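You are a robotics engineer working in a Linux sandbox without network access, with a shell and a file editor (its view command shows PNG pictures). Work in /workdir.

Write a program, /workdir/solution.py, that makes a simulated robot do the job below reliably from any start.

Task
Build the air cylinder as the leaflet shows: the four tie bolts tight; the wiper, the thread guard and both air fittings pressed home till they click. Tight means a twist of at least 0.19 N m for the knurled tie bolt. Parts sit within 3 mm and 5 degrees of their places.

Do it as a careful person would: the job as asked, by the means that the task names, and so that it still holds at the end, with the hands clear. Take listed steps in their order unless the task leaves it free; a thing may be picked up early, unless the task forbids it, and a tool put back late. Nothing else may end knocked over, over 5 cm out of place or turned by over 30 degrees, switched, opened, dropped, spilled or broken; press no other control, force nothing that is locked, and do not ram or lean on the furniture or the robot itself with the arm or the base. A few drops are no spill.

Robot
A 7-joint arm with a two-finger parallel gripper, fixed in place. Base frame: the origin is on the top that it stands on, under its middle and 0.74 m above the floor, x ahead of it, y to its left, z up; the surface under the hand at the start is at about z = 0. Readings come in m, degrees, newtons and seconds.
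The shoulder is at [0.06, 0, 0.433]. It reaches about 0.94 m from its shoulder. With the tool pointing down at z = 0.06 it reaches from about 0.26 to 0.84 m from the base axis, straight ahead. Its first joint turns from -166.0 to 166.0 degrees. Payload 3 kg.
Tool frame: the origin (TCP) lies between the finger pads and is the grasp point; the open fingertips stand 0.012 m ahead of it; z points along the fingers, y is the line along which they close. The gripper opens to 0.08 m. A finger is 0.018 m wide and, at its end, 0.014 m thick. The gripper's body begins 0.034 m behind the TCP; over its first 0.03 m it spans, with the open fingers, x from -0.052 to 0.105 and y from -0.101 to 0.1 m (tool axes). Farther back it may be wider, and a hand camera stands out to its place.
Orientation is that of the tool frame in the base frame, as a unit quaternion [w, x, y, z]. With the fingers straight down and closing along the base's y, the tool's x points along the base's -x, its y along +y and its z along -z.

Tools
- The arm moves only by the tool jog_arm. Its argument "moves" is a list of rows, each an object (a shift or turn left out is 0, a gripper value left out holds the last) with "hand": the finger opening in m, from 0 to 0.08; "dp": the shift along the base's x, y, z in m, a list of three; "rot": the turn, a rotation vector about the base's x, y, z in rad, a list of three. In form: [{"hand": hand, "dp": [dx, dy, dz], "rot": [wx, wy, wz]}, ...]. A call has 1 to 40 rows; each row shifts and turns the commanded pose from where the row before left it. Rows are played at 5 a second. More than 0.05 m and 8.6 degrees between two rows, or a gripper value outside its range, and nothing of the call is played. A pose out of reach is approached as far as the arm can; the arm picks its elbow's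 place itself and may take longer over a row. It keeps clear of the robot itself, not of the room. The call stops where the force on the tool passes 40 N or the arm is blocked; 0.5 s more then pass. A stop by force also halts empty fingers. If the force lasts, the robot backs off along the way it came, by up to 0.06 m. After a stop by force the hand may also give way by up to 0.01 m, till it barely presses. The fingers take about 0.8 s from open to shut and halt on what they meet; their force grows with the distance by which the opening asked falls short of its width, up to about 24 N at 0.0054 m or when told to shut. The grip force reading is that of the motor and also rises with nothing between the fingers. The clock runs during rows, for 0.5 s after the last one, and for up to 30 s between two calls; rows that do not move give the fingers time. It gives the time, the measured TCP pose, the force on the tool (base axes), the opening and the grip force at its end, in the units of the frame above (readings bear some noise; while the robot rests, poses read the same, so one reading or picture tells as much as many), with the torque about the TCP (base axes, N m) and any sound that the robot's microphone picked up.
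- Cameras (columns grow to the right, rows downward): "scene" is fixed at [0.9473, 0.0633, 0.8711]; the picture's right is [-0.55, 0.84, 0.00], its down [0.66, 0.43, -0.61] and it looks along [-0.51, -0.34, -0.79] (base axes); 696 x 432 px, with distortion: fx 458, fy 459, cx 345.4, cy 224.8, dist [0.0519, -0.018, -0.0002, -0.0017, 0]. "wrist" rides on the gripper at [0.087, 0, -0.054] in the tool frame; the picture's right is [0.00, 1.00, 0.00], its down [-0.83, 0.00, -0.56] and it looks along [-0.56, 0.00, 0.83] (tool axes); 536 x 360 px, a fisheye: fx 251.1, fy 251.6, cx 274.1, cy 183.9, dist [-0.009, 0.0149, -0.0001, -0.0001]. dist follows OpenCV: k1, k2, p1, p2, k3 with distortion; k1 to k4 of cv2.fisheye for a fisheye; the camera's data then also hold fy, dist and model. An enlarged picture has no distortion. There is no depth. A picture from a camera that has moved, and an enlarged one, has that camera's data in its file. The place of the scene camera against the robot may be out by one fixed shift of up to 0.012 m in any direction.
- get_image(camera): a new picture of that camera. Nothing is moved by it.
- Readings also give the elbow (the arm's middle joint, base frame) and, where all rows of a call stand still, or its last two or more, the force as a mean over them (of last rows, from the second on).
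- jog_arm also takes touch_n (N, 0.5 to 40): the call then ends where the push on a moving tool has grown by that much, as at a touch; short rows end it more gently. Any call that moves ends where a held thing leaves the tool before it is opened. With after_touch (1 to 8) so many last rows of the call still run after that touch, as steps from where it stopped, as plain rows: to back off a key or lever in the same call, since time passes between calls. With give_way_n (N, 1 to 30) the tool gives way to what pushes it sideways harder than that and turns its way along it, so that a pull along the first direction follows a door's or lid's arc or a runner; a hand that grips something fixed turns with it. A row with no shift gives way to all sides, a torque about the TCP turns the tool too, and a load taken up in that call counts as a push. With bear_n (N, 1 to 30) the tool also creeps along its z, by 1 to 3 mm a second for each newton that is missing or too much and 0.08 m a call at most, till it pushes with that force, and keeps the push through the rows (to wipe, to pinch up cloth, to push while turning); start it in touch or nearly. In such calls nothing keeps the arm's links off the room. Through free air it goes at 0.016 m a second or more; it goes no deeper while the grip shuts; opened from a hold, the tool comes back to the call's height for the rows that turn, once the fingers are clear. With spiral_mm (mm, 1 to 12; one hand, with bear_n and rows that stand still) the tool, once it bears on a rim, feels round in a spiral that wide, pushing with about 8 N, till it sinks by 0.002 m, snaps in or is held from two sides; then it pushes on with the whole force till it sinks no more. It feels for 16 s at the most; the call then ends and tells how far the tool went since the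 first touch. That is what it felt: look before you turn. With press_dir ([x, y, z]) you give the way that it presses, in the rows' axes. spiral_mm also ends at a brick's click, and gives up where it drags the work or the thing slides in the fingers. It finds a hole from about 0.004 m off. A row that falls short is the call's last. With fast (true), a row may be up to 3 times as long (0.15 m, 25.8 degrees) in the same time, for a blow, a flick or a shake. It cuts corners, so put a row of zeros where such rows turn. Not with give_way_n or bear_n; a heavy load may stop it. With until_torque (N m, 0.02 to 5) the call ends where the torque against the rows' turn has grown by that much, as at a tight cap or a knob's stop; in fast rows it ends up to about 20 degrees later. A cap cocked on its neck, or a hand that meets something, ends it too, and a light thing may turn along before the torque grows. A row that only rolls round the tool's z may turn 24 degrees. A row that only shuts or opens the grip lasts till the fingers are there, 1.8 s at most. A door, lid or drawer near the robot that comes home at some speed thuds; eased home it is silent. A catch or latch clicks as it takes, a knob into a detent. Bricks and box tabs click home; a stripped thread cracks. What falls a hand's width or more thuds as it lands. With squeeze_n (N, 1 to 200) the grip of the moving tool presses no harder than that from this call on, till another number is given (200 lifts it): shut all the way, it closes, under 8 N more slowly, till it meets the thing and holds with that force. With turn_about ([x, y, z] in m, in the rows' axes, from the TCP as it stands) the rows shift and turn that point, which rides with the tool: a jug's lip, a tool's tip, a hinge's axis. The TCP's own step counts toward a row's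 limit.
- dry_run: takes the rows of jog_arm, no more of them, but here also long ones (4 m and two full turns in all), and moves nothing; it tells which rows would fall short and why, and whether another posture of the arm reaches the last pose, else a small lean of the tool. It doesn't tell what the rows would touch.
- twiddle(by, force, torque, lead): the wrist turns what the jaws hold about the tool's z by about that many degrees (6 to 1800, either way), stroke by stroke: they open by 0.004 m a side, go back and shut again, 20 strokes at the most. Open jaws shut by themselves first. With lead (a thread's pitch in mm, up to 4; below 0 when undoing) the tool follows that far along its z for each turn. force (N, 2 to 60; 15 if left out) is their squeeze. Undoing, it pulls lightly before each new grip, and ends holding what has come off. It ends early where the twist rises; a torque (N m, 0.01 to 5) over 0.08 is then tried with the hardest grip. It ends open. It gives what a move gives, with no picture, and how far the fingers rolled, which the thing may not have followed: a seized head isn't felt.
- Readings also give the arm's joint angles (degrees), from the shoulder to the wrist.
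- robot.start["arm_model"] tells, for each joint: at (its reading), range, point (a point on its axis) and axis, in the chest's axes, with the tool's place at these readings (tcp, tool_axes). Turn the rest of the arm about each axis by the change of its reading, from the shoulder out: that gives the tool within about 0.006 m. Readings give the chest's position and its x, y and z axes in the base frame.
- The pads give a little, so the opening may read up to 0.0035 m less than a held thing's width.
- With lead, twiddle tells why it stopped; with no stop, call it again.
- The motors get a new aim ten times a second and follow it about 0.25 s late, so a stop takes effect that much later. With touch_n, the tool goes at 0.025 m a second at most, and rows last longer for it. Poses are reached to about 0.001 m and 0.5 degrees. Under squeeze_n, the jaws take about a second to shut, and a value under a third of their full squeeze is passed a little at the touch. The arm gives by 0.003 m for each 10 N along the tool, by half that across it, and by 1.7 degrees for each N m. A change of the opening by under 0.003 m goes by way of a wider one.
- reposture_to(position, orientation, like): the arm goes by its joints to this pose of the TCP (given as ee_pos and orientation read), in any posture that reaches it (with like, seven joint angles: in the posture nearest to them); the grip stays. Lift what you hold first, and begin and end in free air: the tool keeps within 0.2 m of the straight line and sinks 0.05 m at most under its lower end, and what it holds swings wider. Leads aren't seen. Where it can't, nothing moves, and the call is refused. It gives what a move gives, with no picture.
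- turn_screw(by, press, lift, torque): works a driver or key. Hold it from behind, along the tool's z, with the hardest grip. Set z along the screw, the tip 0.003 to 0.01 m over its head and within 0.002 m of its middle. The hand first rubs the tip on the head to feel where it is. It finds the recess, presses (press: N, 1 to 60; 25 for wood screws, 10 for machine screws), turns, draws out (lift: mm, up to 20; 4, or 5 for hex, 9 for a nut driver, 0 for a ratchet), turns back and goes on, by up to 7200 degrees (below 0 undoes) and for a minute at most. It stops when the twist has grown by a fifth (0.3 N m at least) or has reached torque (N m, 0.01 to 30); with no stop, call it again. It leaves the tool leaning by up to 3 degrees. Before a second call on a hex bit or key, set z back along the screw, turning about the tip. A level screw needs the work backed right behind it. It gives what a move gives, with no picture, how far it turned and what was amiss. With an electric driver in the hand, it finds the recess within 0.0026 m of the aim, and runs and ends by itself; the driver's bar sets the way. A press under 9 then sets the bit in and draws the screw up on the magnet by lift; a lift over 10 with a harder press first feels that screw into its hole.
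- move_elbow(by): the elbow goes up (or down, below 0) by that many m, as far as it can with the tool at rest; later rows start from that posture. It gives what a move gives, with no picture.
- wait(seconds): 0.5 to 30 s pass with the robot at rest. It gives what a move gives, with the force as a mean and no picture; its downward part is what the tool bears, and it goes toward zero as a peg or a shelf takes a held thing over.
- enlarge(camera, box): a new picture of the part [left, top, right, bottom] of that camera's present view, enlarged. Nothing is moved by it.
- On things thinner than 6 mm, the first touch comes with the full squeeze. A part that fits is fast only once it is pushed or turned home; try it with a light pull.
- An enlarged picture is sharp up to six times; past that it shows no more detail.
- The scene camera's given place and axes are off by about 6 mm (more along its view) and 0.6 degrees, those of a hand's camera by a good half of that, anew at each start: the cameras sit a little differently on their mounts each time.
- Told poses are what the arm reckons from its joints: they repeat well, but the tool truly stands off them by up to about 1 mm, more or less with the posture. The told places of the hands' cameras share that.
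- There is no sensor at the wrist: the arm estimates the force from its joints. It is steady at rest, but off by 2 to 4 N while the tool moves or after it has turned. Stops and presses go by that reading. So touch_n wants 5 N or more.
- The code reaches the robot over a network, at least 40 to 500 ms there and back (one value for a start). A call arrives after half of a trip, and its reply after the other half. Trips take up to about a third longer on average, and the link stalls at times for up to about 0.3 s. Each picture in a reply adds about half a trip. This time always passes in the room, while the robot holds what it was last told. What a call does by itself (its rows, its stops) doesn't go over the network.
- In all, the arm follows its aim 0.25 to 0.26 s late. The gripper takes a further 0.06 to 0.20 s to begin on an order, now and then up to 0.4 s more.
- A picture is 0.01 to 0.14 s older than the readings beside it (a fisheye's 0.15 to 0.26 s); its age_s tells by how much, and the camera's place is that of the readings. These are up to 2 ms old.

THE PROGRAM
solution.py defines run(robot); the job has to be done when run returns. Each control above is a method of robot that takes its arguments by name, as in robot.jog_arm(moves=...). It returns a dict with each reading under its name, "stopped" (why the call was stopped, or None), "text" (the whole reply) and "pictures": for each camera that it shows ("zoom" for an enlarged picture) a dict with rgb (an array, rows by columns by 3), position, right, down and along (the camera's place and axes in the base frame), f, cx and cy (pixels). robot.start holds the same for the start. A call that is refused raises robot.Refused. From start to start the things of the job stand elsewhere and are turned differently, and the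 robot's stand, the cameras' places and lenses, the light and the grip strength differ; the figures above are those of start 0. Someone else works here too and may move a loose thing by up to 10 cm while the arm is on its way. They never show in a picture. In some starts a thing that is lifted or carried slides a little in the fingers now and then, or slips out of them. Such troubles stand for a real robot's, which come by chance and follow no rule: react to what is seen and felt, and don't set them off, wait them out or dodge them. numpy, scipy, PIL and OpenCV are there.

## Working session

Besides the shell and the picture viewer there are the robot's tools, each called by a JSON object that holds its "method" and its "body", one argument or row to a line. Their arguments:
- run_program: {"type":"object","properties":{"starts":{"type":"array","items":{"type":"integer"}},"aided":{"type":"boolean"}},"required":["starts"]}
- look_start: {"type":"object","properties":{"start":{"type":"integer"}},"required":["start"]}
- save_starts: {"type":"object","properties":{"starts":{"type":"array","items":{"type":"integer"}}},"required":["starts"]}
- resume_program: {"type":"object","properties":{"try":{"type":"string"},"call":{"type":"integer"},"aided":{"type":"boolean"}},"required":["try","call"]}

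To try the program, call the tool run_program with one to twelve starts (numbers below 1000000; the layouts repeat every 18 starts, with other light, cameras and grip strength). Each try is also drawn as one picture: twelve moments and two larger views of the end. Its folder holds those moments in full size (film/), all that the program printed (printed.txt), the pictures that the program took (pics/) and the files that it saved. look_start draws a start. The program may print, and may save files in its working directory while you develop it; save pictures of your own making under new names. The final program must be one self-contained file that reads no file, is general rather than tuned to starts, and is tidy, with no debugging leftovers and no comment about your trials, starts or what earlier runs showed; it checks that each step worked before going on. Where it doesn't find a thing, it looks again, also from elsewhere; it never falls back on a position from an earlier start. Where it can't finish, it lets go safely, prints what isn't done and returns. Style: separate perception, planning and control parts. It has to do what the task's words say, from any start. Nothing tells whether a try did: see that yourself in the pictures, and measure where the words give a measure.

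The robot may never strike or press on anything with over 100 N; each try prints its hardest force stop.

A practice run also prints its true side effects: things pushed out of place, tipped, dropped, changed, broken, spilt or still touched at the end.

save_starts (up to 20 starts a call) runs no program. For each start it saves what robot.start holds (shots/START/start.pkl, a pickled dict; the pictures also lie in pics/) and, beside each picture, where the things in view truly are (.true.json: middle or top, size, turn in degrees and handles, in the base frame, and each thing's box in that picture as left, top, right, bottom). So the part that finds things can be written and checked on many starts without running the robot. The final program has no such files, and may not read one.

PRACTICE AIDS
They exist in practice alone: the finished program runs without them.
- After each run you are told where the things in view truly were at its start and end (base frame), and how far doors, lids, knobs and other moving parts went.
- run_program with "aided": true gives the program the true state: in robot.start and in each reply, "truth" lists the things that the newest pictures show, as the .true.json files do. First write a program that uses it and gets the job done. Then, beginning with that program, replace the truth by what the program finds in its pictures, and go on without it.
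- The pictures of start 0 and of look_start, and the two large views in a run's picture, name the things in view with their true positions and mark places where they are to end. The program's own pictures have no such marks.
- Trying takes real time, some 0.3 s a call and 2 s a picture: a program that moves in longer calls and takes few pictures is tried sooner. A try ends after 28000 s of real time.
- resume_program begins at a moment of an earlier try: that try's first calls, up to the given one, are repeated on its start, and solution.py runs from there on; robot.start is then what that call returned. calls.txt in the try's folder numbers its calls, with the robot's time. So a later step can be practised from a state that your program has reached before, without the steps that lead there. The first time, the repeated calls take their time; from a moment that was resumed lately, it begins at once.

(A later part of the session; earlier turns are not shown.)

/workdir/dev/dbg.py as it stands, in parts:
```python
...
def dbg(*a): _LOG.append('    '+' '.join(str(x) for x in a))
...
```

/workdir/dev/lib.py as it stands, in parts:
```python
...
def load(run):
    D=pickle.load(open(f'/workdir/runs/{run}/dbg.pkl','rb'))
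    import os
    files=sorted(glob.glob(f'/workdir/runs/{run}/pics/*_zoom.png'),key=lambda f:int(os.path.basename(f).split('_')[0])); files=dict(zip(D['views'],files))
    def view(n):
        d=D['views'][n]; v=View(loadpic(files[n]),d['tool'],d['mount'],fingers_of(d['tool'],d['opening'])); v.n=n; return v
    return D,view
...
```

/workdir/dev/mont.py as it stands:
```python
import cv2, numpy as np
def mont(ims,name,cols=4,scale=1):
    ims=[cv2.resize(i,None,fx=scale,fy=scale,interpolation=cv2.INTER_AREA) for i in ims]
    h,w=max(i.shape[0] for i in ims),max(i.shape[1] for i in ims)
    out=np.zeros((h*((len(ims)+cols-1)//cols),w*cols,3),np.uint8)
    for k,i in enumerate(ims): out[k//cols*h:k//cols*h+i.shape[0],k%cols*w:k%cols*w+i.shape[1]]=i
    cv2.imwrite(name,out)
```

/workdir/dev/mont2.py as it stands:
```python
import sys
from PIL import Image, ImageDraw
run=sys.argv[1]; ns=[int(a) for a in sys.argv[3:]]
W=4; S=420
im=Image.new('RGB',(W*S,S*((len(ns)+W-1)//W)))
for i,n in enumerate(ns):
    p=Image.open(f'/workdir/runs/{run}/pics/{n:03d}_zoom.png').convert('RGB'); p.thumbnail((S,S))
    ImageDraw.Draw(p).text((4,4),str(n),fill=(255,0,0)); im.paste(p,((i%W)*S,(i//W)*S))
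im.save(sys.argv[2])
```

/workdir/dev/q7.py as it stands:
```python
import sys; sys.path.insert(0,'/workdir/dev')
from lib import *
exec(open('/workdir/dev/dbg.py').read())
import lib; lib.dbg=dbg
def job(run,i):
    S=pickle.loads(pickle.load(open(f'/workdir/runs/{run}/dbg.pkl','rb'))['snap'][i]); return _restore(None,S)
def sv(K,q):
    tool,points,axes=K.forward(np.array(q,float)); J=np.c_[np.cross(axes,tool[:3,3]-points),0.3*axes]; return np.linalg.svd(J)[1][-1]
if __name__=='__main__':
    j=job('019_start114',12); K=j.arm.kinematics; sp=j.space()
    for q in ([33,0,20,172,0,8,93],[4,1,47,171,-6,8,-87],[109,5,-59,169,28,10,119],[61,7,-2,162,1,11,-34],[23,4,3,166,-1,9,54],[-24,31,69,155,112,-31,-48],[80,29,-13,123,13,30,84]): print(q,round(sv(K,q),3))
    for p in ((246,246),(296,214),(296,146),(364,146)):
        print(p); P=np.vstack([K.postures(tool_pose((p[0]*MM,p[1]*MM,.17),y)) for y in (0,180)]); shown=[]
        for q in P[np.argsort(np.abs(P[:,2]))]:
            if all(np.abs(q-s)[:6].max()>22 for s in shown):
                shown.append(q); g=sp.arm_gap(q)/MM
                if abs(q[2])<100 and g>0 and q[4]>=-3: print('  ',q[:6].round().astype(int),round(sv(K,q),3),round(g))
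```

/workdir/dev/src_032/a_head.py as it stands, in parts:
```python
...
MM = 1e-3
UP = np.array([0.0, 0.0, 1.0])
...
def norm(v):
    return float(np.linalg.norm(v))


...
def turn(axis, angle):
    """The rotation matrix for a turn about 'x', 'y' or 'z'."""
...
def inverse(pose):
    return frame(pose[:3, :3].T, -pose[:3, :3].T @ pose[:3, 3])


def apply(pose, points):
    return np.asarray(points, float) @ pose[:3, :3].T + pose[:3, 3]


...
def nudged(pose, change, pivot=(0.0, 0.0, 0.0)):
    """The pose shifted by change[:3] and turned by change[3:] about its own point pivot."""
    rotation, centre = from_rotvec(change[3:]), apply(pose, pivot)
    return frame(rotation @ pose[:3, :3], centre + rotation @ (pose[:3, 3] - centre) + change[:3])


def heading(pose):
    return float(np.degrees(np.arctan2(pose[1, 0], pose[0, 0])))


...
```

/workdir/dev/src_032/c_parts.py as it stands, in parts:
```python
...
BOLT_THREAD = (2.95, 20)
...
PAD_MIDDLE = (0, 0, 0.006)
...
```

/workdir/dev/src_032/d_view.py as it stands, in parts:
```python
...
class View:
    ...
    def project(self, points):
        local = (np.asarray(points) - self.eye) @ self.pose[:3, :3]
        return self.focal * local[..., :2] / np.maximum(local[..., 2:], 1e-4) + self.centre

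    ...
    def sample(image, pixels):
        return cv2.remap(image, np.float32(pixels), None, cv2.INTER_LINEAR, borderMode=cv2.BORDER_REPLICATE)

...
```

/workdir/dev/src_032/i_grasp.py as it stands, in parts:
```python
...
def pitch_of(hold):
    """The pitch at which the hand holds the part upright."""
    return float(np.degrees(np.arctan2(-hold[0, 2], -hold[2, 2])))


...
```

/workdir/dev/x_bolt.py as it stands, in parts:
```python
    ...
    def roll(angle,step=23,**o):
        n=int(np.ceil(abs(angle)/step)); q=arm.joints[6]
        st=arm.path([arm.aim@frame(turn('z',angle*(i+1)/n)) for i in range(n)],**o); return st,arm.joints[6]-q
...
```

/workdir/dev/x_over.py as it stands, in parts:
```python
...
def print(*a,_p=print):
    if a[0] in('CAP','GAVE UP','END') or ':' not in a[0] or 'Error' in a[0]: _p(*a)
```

View /tmp/m230b.png

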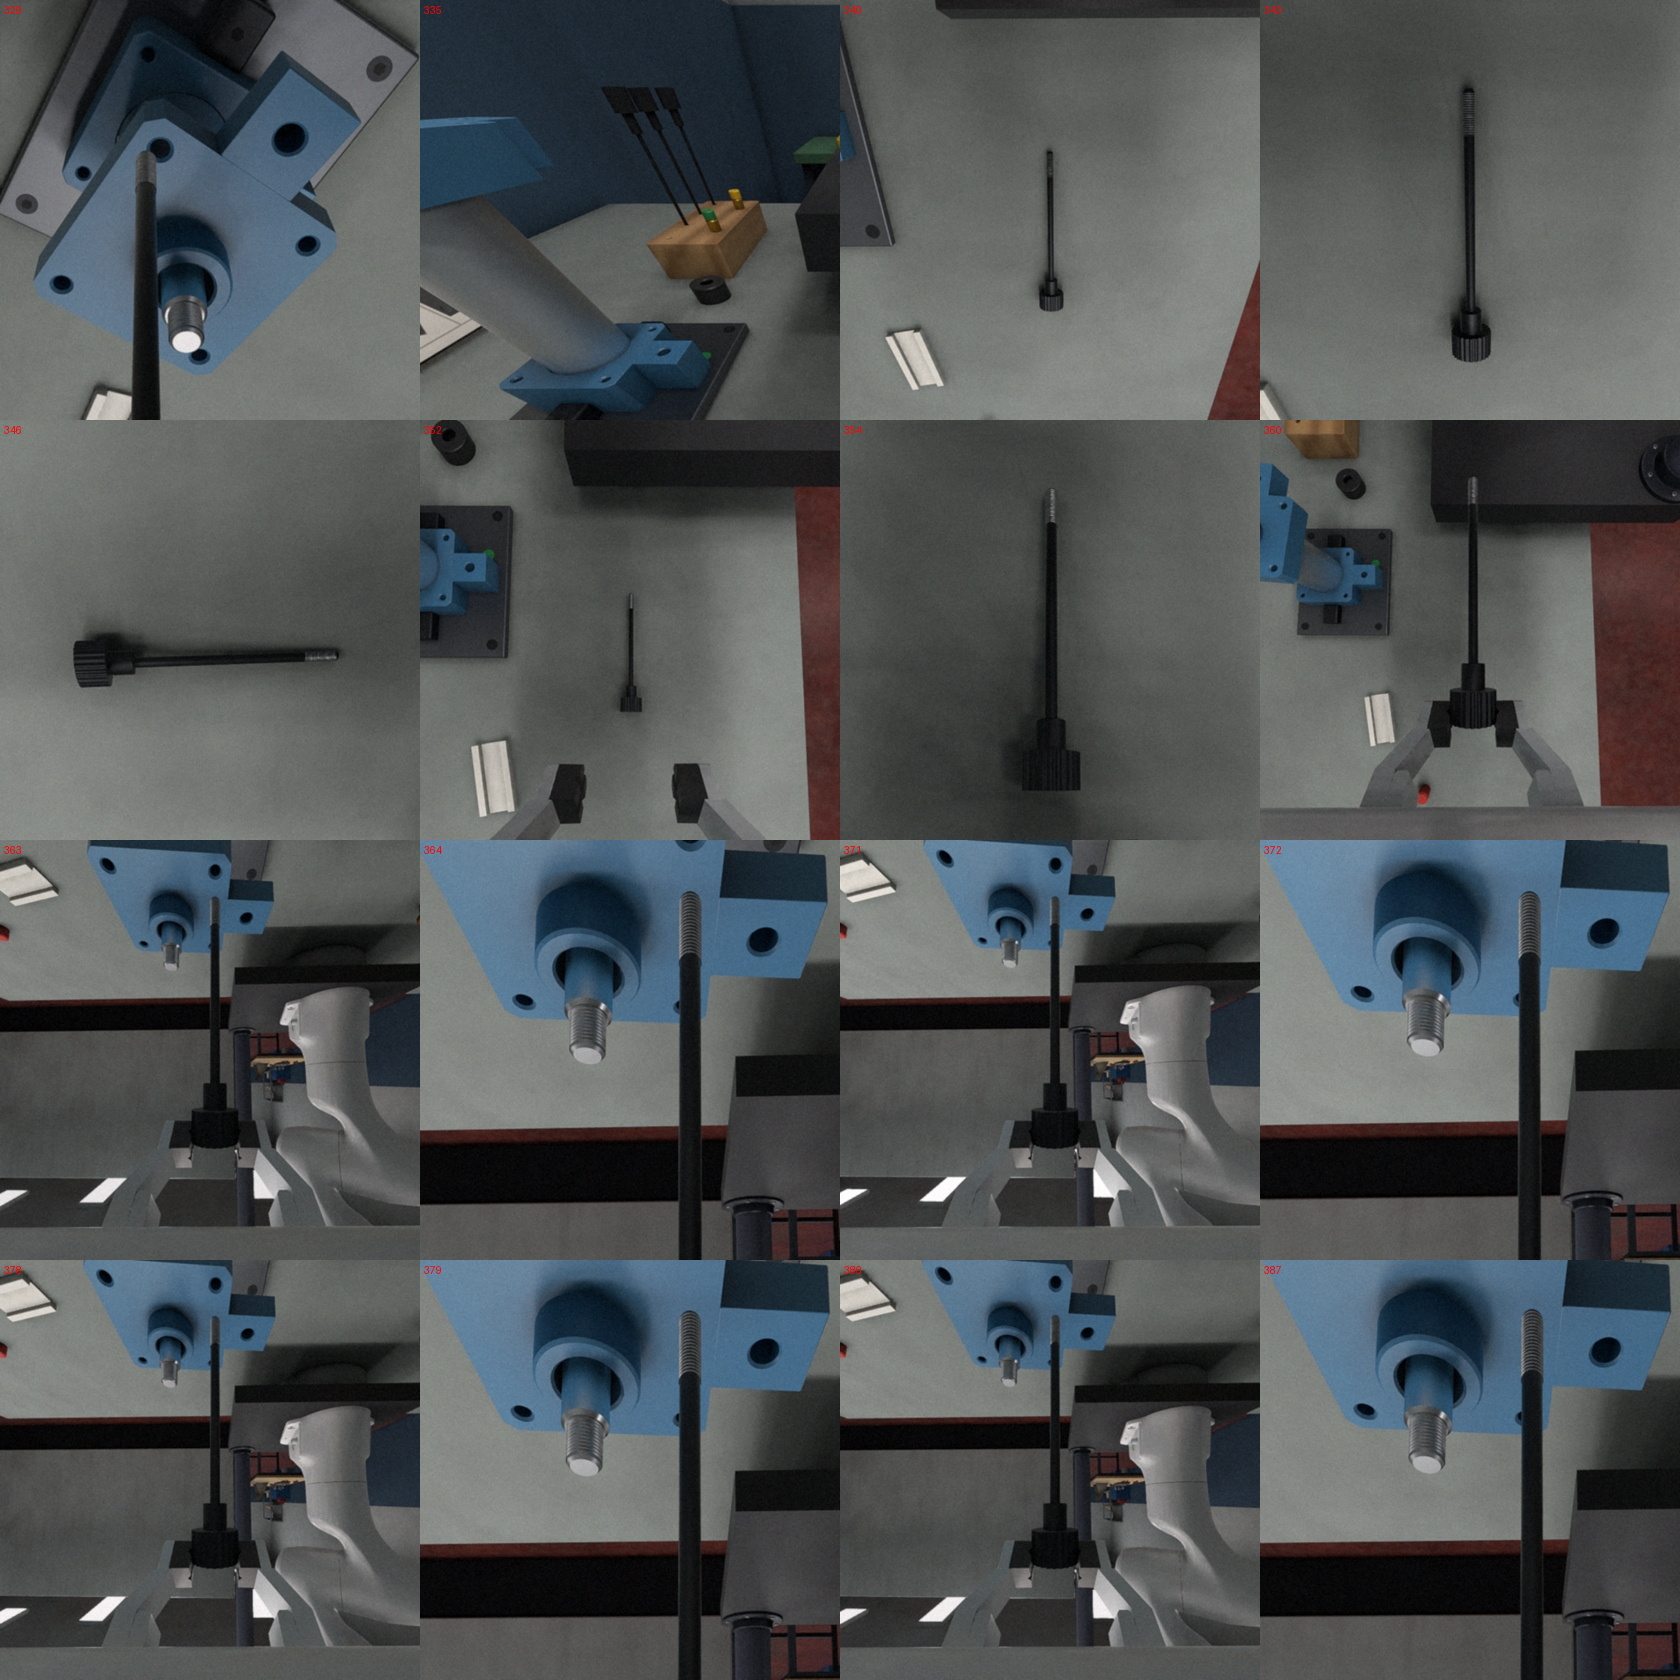

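```bash
cd /workdir; grep -n "^def load(" -A12 dev/lib.py; cat > dev/s2.py <<'E'
exec(open('/workdir/dev/q7.py').read().split("if __name__")[0])
import os
A=np.arange(-19, 24, 0.05)
def prof(view,pose):
    across, knob = view.tool[:3, 1], apply(inverse(pose) @ view.tool, PAD_MIDDLE) * UP
    facing, (radius, height) = heading(inverse(pose) @ view.tool), BOLT_THREAD
    arc = np.array([turn("z", facing + aside) @ (radius, 0, height) for aside in range(-40, 41, 10)]) * MM
    poses = [nudged(pose, np.r_[0, 0, 0, angle * across], knob) for angle in np.radians(A)]
    px=view.project([apply(leant, arc) for leant in poses])
    return view.sample(view.rgb, px).mean(1),px[:,4]
out=[]
for f in sorted(glob.glob('/workdir/runs/0[1-3]*/dbg.pkl')):
    run=f.split('/')[-2]
    if run<'017': continue
    D,view=load(run); seen=set()
    for n,name,pose,sup,share in D['fits']:
        if name=='BOLT' and n not in seen and .019<D['views'][n]['opening']<.0255:
            seen.add(n)
            last=[x for x in D['fits'] if x[0]==n and x[1]=='BOLT'][-1]
            try: v=view(n)
            except Exception as e: print(run,n,e); continue
            h=inverse(v.tool)@last[2]
            if norm(apply(h,(0,0,.137)))>.02: continue
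            out.append(dict(run=run,n=n,pose=last[2],sup=last[3],pitch=pitch_of(h),first=pitch_of(inverse(v.tool)@pose),prof=prof(v,last[2])))
pickle.dump(out,open('/tmp/thr.pkl','wb')); print(len(out))
E
time python3 dev/s2.py
```

```text
44:def load(run):
45-    D=pickle.load(open(f'/workdir/runs/{run}/dbg.pkl','rb'))
46-    import os
47-    files=sorted(glob.glob(f'/workdir/runs/{run}/pics/*_zoom.png'),key=lambda f:int(os.path.basename(f).split('_')[0])); files=dict(zip(D['views'],files))
48-    def view(n):
49-        d=D['views'][n]; v=View(loadpic(files[n]),d['tool'],d['mount'],fingers_of(d['tool'],d['opening'])); v.n=n; return v
50-    return D,view
51-def label(im,t): cv2.putText(im,str(t),(4,20),0,.6,(0,0,0),4); cv2.putText(im,str(t),(4,20),0,.6,(255,255,255),1); return im
52-KINDS={'barrel seal':SEAL,'yellow end stop':STOP,'cylinder barrel':BARREL,'piston rod':ROD,'sensor ring':SENSOR_RING,'stroke spacer':SPACER,'bumper ring':BUMPER,'cylinder head':HEAD,'bronze rod bush':BUSH,'knurled tie bolt':BOLT,'rod wiper':WIPER,'red thread guard':GUARD,'green air fitting':GREEN_FITTING,'yellow air fitting':YELLOW_FITTING}
53-def truth_of(D):
54-    T={}
55-    for n,l in D['truth'].items():
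56-        for t in (l['things'] if isinstance(l,dict) else l): T[(t['name'],tuple(t['centre']))]=t
369
real	0m28.006s
user	0m22.864s
sys	0m1.393s
```

```bash
cd /workdir; cat > dev/s3.py <<'E'
import pickle,numpy as np,cv2
from scipy import ndimage
O=pickle.load(open('/tmp/thr.pkl','rb')); A=np.arange(-19,24,.05)
np.set_printoptions(suppress=True,linewidth=200,precision=2)
rows=[]; R=[]
for o in O:
    rgb,px=o['prof']; L=np.log(rgb[:,0]+10)
    rise=12*ndimage.gaussian_filter1d(L,4,order=1)
    m=ndimage.uniform_filter1d(L,36); wide=np.roll(m,-24)-np.roll(m,24)
    near=np.abs(A)<1.2; k=np.flatnonzero(near)[np.argmax(rise[near])]
    before=(A<A[k]-2.3)&(A>-15)
    R.append((A[k],rise[k],wide[k],rise[before].max(),wide[before].max(),A[before][np.argmax(wide[before])],o['pitch'],o['first'],o['sup']))
    rows.append(np.repeat(rgb[None],3,0))
R=np.array(R)
for c,n in enumerate('at rise wide falserise falsewide falseat pitch'.split()): print(n,np.percentile(R[:,c],[0,1,3,10,50,90,97,99,100]))
for o,r in zip(O,R):
    if r[2]<.25 or r[4]>.18 or r[3]>.125: print(o['run'],o['n'],r)
im=np.vstack(rows); cv2.imwrite('/tmp/a.png',np.uint8(255*(np.clip(im[...,::-1],0,255)/255)**.6))
E
python3 dev/s3.py
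```

```text
at [-1.2  -1.2  -0.8  -0.05  0.2   0.5   1.15  1.15  1.15]
rise [-0.04  0.    0.03  0.05  0.47  0.82  0.95  1.02  1.1 ]
wide [-0.18  0.    0.03  0.13  0.62  1.06  1.2   1.3   1.43]
falserise [0.   0.   0.02 0.04 0.05 0.08 0.1  0.17 0.55]
falsewide [-0.01  0.    0.02  0.07  0.12  0.15  0.17  0.21  0.77]
falseat [-15.   -15.   -13.5   -9.96  -3.95  -2.05  -1.8   -1.4   -1.15]
pitch [-120.74  -21.1   -12.23   -2.19    0.02   34.61   48.94   87.33  158.1 ]
017_start100 280 [  0.2    0.04   0.06   0.05   0.07  -2.45 -13.06  -0.77   0.61]
017_start102 281 [-1.2   0.04  0.12  0.04  0.09 -4.15 -1.57 -1.57  0.62]
017_start102 302 [-0.45  0.04  0.07  0.07  0.13 -5.3  -1.68 -1.68  0.7 ]
017_start90 240 [  0.15   0.07   0.14   0.05   0.12 -11.95  -2.1   -2.1    0.71]
017_start90 282 [-0.2   0.03  0.09  0.07  0.11 -6.5  -1.95 -1.95  0.74]
017_start91 239 [-0.75  0.06  0.11  0.1   0.12 -3.05 -2.07 -2.07  0.66]
017_start92 249 [-0.45  0.03  0.07  0.04  0.12 -3.85 -2.15 -2.15  0.62]
017_start92 270 [ -0.6    0.05   0.14   0.05   0.09  -2.9  -18.2   -8.77   0.62]
017_start94 252 [ 0.75  0.03  0.1   0.03  0.09 -3.6  -2.23  1.16  0.66]
017_start96 287 [-0.05  0.03  0.08  0.05  0.11 -3.1  -4.75 -1.39  0.63]
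019_start108 245 [ -1.2    0.06   0.12   0.04   0.08 -11.45  -2.05  -2.05   0.66]
019_start108 287 [ 0.65  0.05  0.14  0.07  0.14 -7.45 -1.74 -1.74  0.76]
019_start109 325 [ 0.05  0.06  0.14  0.08  0.15 -2.8  -3.3  -3.3   0.65]
019_start112 236 [ 0.6   0.11  0.15  0.06  0.16 -3.   -0.07 -0.07  0.66]
019_start114 302 [-0.8   0.04  0.03  0.55  0.77 -7.6  18.7  -1.28  0.24]
019_start120 358 [ -1.     0.06   0.14   0.05   0.1  -10.15  -0.26  -0.26   0.64]
020_start128 332 [ 0.9   0.06  0.15  0.04  0.1  -1.4  -2.57 -2.57  0.78]
020_start129 281 [ 0.9   0.03  0.09  0.07  0.11 -6.5  -4.8  -1.13  0.63]
020_start130 270 [ 1.15  0.04  0.11  0.04  0.09 -1.75 -1.8   1.27  0.67]
020_start131 299 [ -0.25   0.03   0.08   0.03   0.07  -2.9  -20.35 -11.3    0.61]
020_start132 307 [  0.3    0.05   0.08   0.07   0.08 -10.25 -10.75  -1.     0.65]
020_start133 290 [ 1.15  0.03  0.05  0.04  0.08 -7.05 -1.71 -1.71  0.75]
020_start134 290 [ 0.9   0.03  0.07  0.04  0.08 -2.35 -2.08  1.28  0.75]
020_start135 261 [-0.5   0.04  0.03  0.08  0.12 -4.15 -2.04 -2.05  0.67]
020_start135 281 [ 1.05  0.05  0.1   0.07  0.14 -3.45 -2.6   0.71  0.72]
020_start141 331 [ 0.55  0.13  0.18  0.08  0.16 -8.25 -1.3  -1.3   0.85]
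020_start143 243 [-0.25  0.04  0.04  0.11  0.08 -9.4  -2.86  0.51  0.75]
020_start143 324 [-1.1   0.06  0.12  0.07  0.18 -5.   -2.92  0.19  0.75]
022_start150 292 [-0.6   0.04  0.08  0.05  0.09 -2.9  -4.64 -1.23  0.61]
022_start156 317 [  0.9    0.03   0.04   0.06   0.07  -1.4  -12.34  -1.46   0.63]
024_start163 229 [ 0.    0.02  0.04  0.04  0.09 -3.05 -3.19 -3.27  0.69]
024_start164 219 [ 0.6   0.06  0.06  0.1   0.12 -1.75 -2.57 -2.76  0.69]
024_start169 261 [ 0.    0.53  0.62  0.09  0.19 -2.3  -0.38 -0.37  0.65]
026_start161 240 [-0.25  0.04  0.11  0.04  0.1  -2.55 -3.34 -1.14  0.57]
026_start177 275 [ 0.25  0.13  0.2   0.04  0.14 -3.85 -2.18 -2.3   0.68]
027_start181 267 [  0.     0.53   0.69   0.15   0.23  -5.65  -4.56 -11.48   0.31]
027_start181 288 [-1.2   0.05  0.14  0.06  0.1  -3.5  -1.88 -1.84  0.71]
027_start200 292 [ -0.7    0.04   0.1    0.04   0.13  -6.65 -12.3  -11.25   0.6 ]
030_start221 251 [  1.15   0.02  -0.     0.03   0.01 -15.    66.38  68.67   0.79]
030_start221 254 [ 0.35  0.03  0.01  0.04  0.03 -8.5  67.21 68.7   0.74]
030_start221 326 [  -0.95    0.      0.01    0.02    0.03  -10.    -22.68 -120.43    0.07]
030_start221 330 [   1.1     0.      0.      0.      0.    -15.   -120.74 -120.5     0.61]
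030_start224 251 [  1.05   0.04   0.13   0.01   0.01 -12.5   77.51  79.68   0.79]
031_start221 352 [  -0.5     0.02    0.02    0.02    0.04   -7.15   -8.53 -106.09    0.08]
031_start223 309 [ -0.3    0.15   0.25   0.19   0.39  -7.85 102.18 102.53   0.66]
031_start224 249 [ -0.15   0.69   0.49   0.2    0.02  -6.9  -87.34 -80.41   0.47]
031_start224 388 [ -1.    -0.03  -0.18   0.01   0.01 -13.    57.11  48.33   0.68]
031_start224 394 [ -1.2    0.     0.     0.     0.   -15.   155.46  63.94   0.3 ]
031_start224 400 [ -1.2    0.     0.     0.     0.   -15.   158.1   63.99   0.28]
031_start224 406 [ -1.2    0.     0.     0.     0.   -15.   155.2   64.05   0.3 ]
031_start226 330 [  1.15  -0.01  -0.06   0.42   0.48  -4.95 -88.09 -84.78   0.61]
```

View /tmp/a.png

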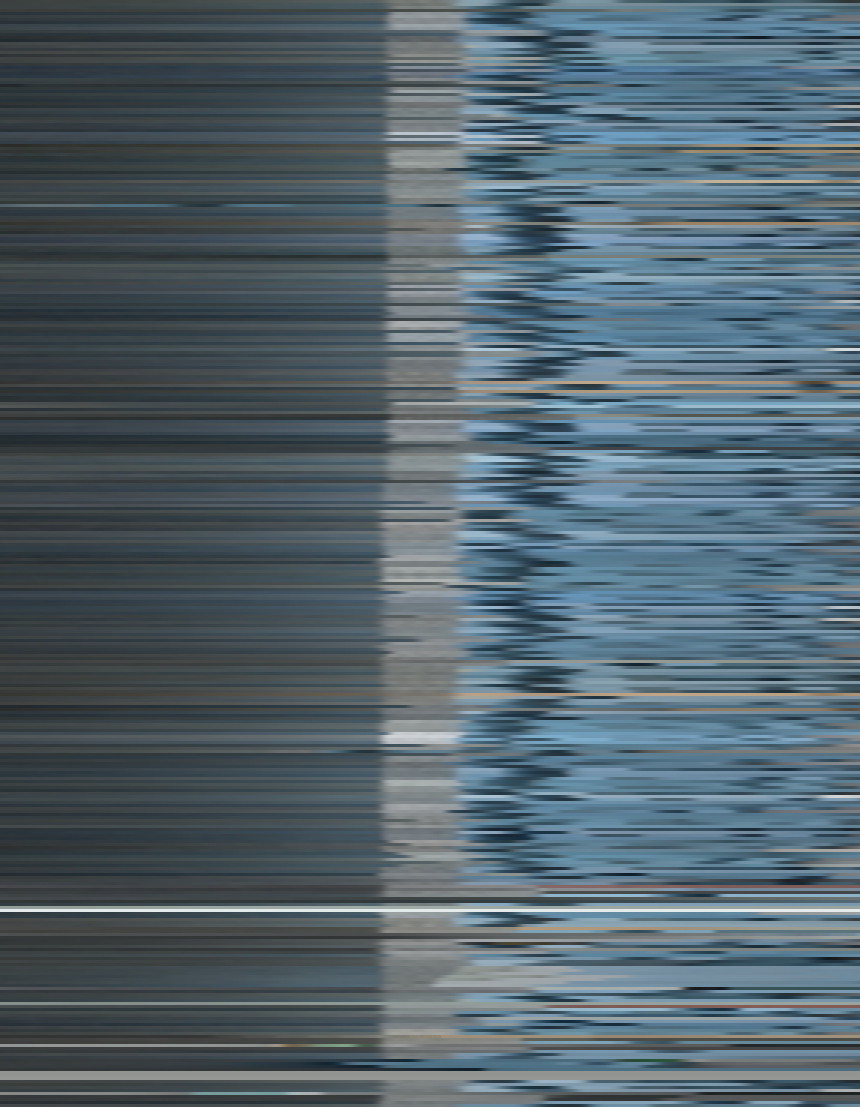

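```bash
cd /workdir; cat > dev/s3.py <<'E'
import pickle,numpy as np,cv2
from scipy import ndimage
O=pickle.load(open('/tmp/thr.pkl','rb')); A=np.arange(-19,24,.05)
np.set_printoptions(suppress=True,linewidth=200,precision=2)
O=[o for o in O if -36<o['pitch']<56 and o['sup']>.4]
def meas(red,off,sig): return 3*sig*ndimage.gaussian_filter1d(np.log(red+off),sig,order=1)
for off,sig in ((10,4),(30,4),(60,4),(150,4),(30,6),(60,6),(150,6),(60,8)):
    T=[];F=[];N=[]
    for o in O:
        red=o['prof'][0][:,0]; r0=meas(red,10,4); r=meas(red,off,sig)
        ks=np.flatnonzero((r0>.14)&(r0==ndimage.maximum_filter1d(r0,41))&(A>-15)&(A<20))
        if not len(ks):
            if off==10: print('none',o['run'],o['n'],o['pitch'])
            continue
        k=ks[0]; T.append(r[k-4:k+5].max()); b=(A<A[k]-1.2)&(A>-15); F.append(r[b].max() if b.any() else 0); N.append((o['run'],o['n'],round(A[k],1)))
    T,F=np.array(T),np.array(F); print(off,sig,'true',np.sort(T)[:8],'false',np.sort(F)[::-1][:8],'medians',np.median(T).round(2),np.median(F).round(2))
    if off==10: print([N[i] for i in np.argsort(T)[:8]])
E
python3 dev/s3.py
```

```text
none 030_start214 541 -0.29851015978738366
10 4 true [0.16 0.19 0.2  0.22 0.22 0.22 0.22 0.22] false [0.13 0.13 0.12 0.11 0.11 0.11 0.11 0.11] medians 0.52 0.05
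[('031_start221', 279, np.float64(0.2)), ('017_start100', 280, np.float64(11.3)), ('031_start221', 282, np.float64(0.1)), ('019_start121', 219, np.float64(0.3)), ('026_start177', 237, np.float64(0.1)), ('020_start138', 438, np.float64(0.4)), ('026_start177', 320, np.float64(0.1)), ('019_start112', 236, np.float64(4.2))]
30 4 true [0.13 0.15 0.15 0.17 0.17 0.17 0.18 0.18] false [0.1  0.1  0.09 0.07 0.07 0.07 0.06 0.06] medians 0.39 0.04
60 4 true [0.09 0.11 0.11 0.13 0.13 0.13 0.13 0.13] false [0.08 0.08 0.07 0.04 0.04 0.04 0.04 0.04] medians 0.28 0.02
150 4 true [0.05 0.06 0.06 0.06 0.07 0.07 0.07 0.07] false [0.05 0.04 0.04 0.02 0.02 0.02 0.02 0.02] medians 0.16 0.01
30 6 true [0.16 0.2  0.2  0.21 0.21 0.22 0.22 0.22] false [0.14 0.13 0.12 0.08 0.08 0.08 0.08 0.08] medians 0.47 0.05
60 6 true [0.12 0.15 0.15 0.15 0.16 0.16 0.16 0.17] false [0.1  0.1  0.09 0.06 0.05 0.05 0.05 0.05] medians 0.34 0.03
150 6 true [0.07 0.08 0.08 0.08 0.09 0.09 0.09 0.09] false [0.06 0.06 0.05 0.03 0.03 0.03 0.03 0.03] medians 0.19 0.02
60 8 true [0.14 0.16 0.17 0.17 0.17 0.18 0.18 0.19] false [0.12 0.11 0.11 0.07 0.06 0.06 0.06 0.06] medians 0.38 0.04
```

```bash
cd /workdir; cat >> dev/s3.py <<'E'
print()
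off,sig=40,6; L=[]
for o in O:
    red=o['prof'][0][:,0]; r0=meas(red,10,4); r=meas(red,off,sig)
    ks=np.flatnonzero((r0>.14)&(r0==ndimage.maximum_filter1d(r0,41))&(A>-15)&(A<20))
    if not len(ks): continue
    k=ks[0]; b=(A<A[k]-1.2)&(A>-15); L.append((r[k-4:k+5].max(),r[b].max(),A[b][np.argmax(r[b])],A[k],o))
for t,f,fa,a,o in sorted(L,key=lambda l:l[0])[:5]+sorted(L,key=lambda l:-l[1])[:6]:
    print(o['run'],o['n'],'true %.3f at %.1f false %.3f at %.1f pitch %.0f'%(t,a,f,fa,o['pitch'])); print('   ',o['prof'][0][80:620:15,0].round().astype(int))
E
python3 dev/s3.py | tail -23
```

```text
031_start221 279 true 0.146 at 0.2 false 0.050 at -6.3 pitch -1
    [24 23 24 25 27 28 29 29 29 29 30 32 35 38 39 40 41 44 45 46 52 63 64 65 62 61 80 82 82 83 53 35 33 31 27 25]
017_start100 280 true 0.177 at 11.3 false 0.035 at -2.3 pitch -13
    [23 23 24 23 23 24 24 24 24 24 24 24 25 25 25 25 25 27 28 28 28 30 30 31 32 33 34 36 36 38 40 41 42 44 44 53]
031_start221 282 true 0.178 at 0.1 false 0.043 at -1.6 pitch -0
    [23 23 24 24 25 27 28 29 29 30 31 32 33 32 34 35 36 38 41 43 51 64 67 69 68 71 80 77 44 15  8  8 30 74 79 80]
019_start121 219 true 0.186 at 0.3 false 0.048 at -4.3 pitch -1
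    [ 26  26  26  27  27  26  27  28  28  29  31  32  34  36  38  42  44  47  49  51  54  71  69  80  78  85 105 100  48  15  10  13  45  89  87  85]
017_start103 240 true 0.190 at 0.2 false 0.054 at -3.8 pitch -1
    [14 14 15 14 15 16 16 16 17 19 20 20 20 20 20 22 24 26 28 30 32 44 49 49 45 51 59 46 17  7  5  7 41 56 56 57]
026_start177 275 true 0.344 at 3.7 false 0.124 at 0.3 pitch -2
    [ 24  25  27  27  29  30  32  33  35  37  39  41  42  45  47  49  53  55  57  57  61  72  72  73  78 111 148 149 145 140 138 137 137 140 144 148]
020_start141 331 true 0.368 at 3.8 false 0.118 at 0.6 pitch -1
    [ 20  21  23  24  25  26  27  27  29  31  34  35  36  39  40  42  45  45  48  51  52  61  64  60  66  92 127 127 129 133 138 144 148 153 156 156]
019_start112 236 true 0.217 at 4.2 false 0.110 at 0.7 pitch -0
    [ 32  32  33  37  39  40  41  40  40  41  40  44  47  49  50  52  56  59  64  62  58  67  75  72  69  72  97 102 102 101 102 104 101 100 101 100]
027_start191 268 true 0.566 at 1.5 false 0.071 at -4.9 pitch -1
    [ 18  19  20  21  22  22  22  25  25  25  25  27  26  27  31  32  32  35  36  36  37  39  72  97  99 103  94  69  47  51  37  27  27  41  49  51]
024_start164 281 true 0.590 at 0.2 false 0.066 at -2.3 pitch 1
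    [17 15 16 16 17 18 18 18 20 20 21 21 22 24 25 26 25 27 29 29 40 88 92 92 86 81 40 17 13 13 45 52 51 49 52 51]
022_start156 275 true 0.317 at 0.3 false 0.065 at -12.6 pitch -1
    [ 29  28  28  30  33  32  28  30  32  32  30  29  31  32  32  32  32  33  36  38  42  71  67  67  67  80 102  96  98  61  23  16  17  45  83  89]
```

```bash
cd /workdir; cat > dev/s4.py <<'E'
import pickle,numpy as np,cv2
from scipy import ndimage
O=pickle.load(open('/tmp/thr.pkl','rb')); A=np.arange(-19,24,.05)
np.set_printoptions(suppress=True,linewidth=200,precision=3)
O=[o for o in O if -36<o['pitch']<56 and o['sup']>.4]
def meas(rgb,off,sig,b=0): return 3*sig*ndimage.gaussian_filter1d(np.log(rgb+off)@(1,0,-b),sig,order=1)
def first(r,thr): 
    ks=np.flatnonzero((r>thr)&(r==ndimage.maximum_filter1d(r,41))&(A>-15)&(A<20)); return ks[0] if len(ks) else None
for o in O: o['k']=first(meas(o['prof'][0],150,6),.04)
O=[o for o in O if o['k'] is not None]
for off in (40,80,150):
  for sig in (5,7):
    for b in (0,.3,.6,1):
        T=[];F=[]
        for o in O:
            r=meas(o['prof'][0],off,sig,b); k=o['k']; T.append(r[k-4:k+5].max()); m=(A<A[k]-1.2)&(A>-15); F.append(r[m].max() if m.any() else 0)
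        T,F=np.sort(T),np.sort(F)[::-1]; print(off,sig,b,T[:5],F[:5],'ratio',(T[0]/F[0]).round(2),(T[:5].mean()/F[:5].mean()).round(2))
E
python3 dev/s4.py
```

```text
40 5 0 [0.096 0.098 0.106 0.11  0.131] [0.065 0.062 0.061 0.061 0.061] ratio 1.48 1.75
40 5 0.3 [0.056 0.062 0.063 0.07  0.089] [0.05  0.049 0.048 0.047 0.047] ratio 1.12 1.41
40 5 0.6 [0.014 0.021 0.021 0.042 0.044] [0.04  0.037 0.037 0.037 0.036] ratio 0.36 0.77
40 5 1 [-0.089 -0.06  -0.053 -0.048 -0.047] [0.03  0.028 0.027 0.027 0.026] ratio -2.96 -2.14
40 7 0 [0.122 0.126 0.126 0.134 0.159] [0.076 0.075 0.073 0.071 0.071] ratio 1.6 1.82
40 7 0.3 [0.072 0.074 0.074 0.089 0.107] [0.06  0.058 0.057 0.057 0.055] ratio 1.19 1.44
40 7 0.6 [0.015 0.023 0.026 0.046 0.054] [0.049 0.049 0.045 0.043 0.042] ratio 0.3 0.71
40 7 1 [-0.131 -0.093 -0.086 -0.067 -0.065] [0.037 0.034 0.033 0.032 0.032] ratio -3.6 -2.63
80 5 0 [0.067 0.07  0.075 0.08  0.092] [0.041 0.039 0.039 0.038 0.038] ratio 1.62 1.97
80 5 0.3 [0.041 0.045 0.046 0.047 0.062] [0.031 0.031 0.03  0.03  0.029] ratio 1.3 1.6
80 5 0.6 [0.013 0.015 0.016 0.028 0.03 ] [0.023 0.023 0.023 0.023 0.023] ratio 0.55 0.89
80 5 1 [-0.096 -0.079 -0.074 -0.035 -0.035] [0.018 0.017 0.017 0.017 0.016] ratio -5.22 -3.74
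80 7 0 [0.086 0.088 0.09  0.097 0.112] [0.048 0.048 0.048 0.048 0.048] ratio 1.78 1.97
80 7 0.3 [0.052 0.053 0.055 0.061 0.075] [0.04  0.037 0.037 0.036 0.036] ratio 1.31 1.59
80 7 0.6 [0.014 0.017 0.018 0.032 0.033] [0.032 0.03  0.03  0.027 0.027] ratio 0.43 0.78
80 7 1 [-0.132 -0.11  -0.106 -0.049 -0.047] [0.022 0.022 0.021 0.021 0.02 ] ratio -6.01 -4.19
150 5 0 [0.043 0.047 0.05  0.054 0.061] [0.025 0.025 0.024 0.024 0.023] ratio 1.72 2.1
150 5 0.3 [0.027 0.03  0.03  0.032 0.04 ] [0.019 0.019 0.019 0.018 0.018] ratio 1.45 1.72
150 5 0.6 [0.009 0.01  0.01  0.011 0.015] [0.015 0.014 0.014 0.014 0.013] ratio 0.6 0.78
150 5 1 [-0.077 -0.067 -0.065 -0.024 -0.024] [0.011 0.011 0.01  0.01  0.01 ] ratio -7.03 -4.89
150 7 0 [0.056 0.059 0.06  0.066 0.073] [0.031 0.031 0.031 0.03  0.03 ] ratio 1.8 2.07
150 7 0.3 [0.035 0.035 0.038 0.039 0.049] [0.025 0.023 0.023 0.023 0.023] ratio 1.41 1.67
150 7 0.6 [0.004 0.011 0.012 0.012 0.013] [0.02  0.019 0.018 0.018 0.017] ratio 0.2 0.56
150 7 1 [-0.102 -0.091 -0.089 -0.034 -0.032] [0.014 0.013 0.013 0.013 0.013] ratio -7.12 -5.29
```

```bash
cd /workdir; cat > dev/s5.py <<'E'
exec(open('/workdir/dev/s4.py').read().split('for o in O: o[')[0])
D=[]
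for o in O:
    a=first(meas(o['prof'][0],10,4),.14); b=first(meas(o['prof'][0],100,6),.05+.002*np.abs(A))
    if a is None or b is None or abs(a-b)>8: print(o['run'],o['n'],round(o['pitch']),a and round(A[a],2),b and round(A[b],2))
    else: D.append(A[b]-A[a])
print(np.mean(D),np.std(D))
E
python3 dev/s5.py; cat dev/ed.py; python3 dev/mont2.py 032_start230 /tmp/m230c.png 450 464 468 471 476 478 484 494 497 500 505 507 517 521 529 531
```

```text
019_start112 236 0 4.15 0.7
020_start141 331 -1 3.75 0.55
026_start177 275 -2 3.7 0.25
030_start214 541 0 None 0.65
0.03083573487031744 0.02965010348318766
def sub(f,a,b):
    f='/workdir/src/'+f if not f.startswith('/') else f
    s=open(f).read(); assert s.count(a)==1,(f,a,s.count(a)); open(f,'w').write(s.replace(a,b))
def between(f,a,b,new):
    f='/workdir/src/'+f if not f.startswith('/') else f
    s=open(f).read(); assert s.count(a)==1,(f,a,s.count(a)); i=s.index(a); k=s.index(b,i+1) if b else len(s); open(f,'w').write(s[:i]+new+s[k:])
```

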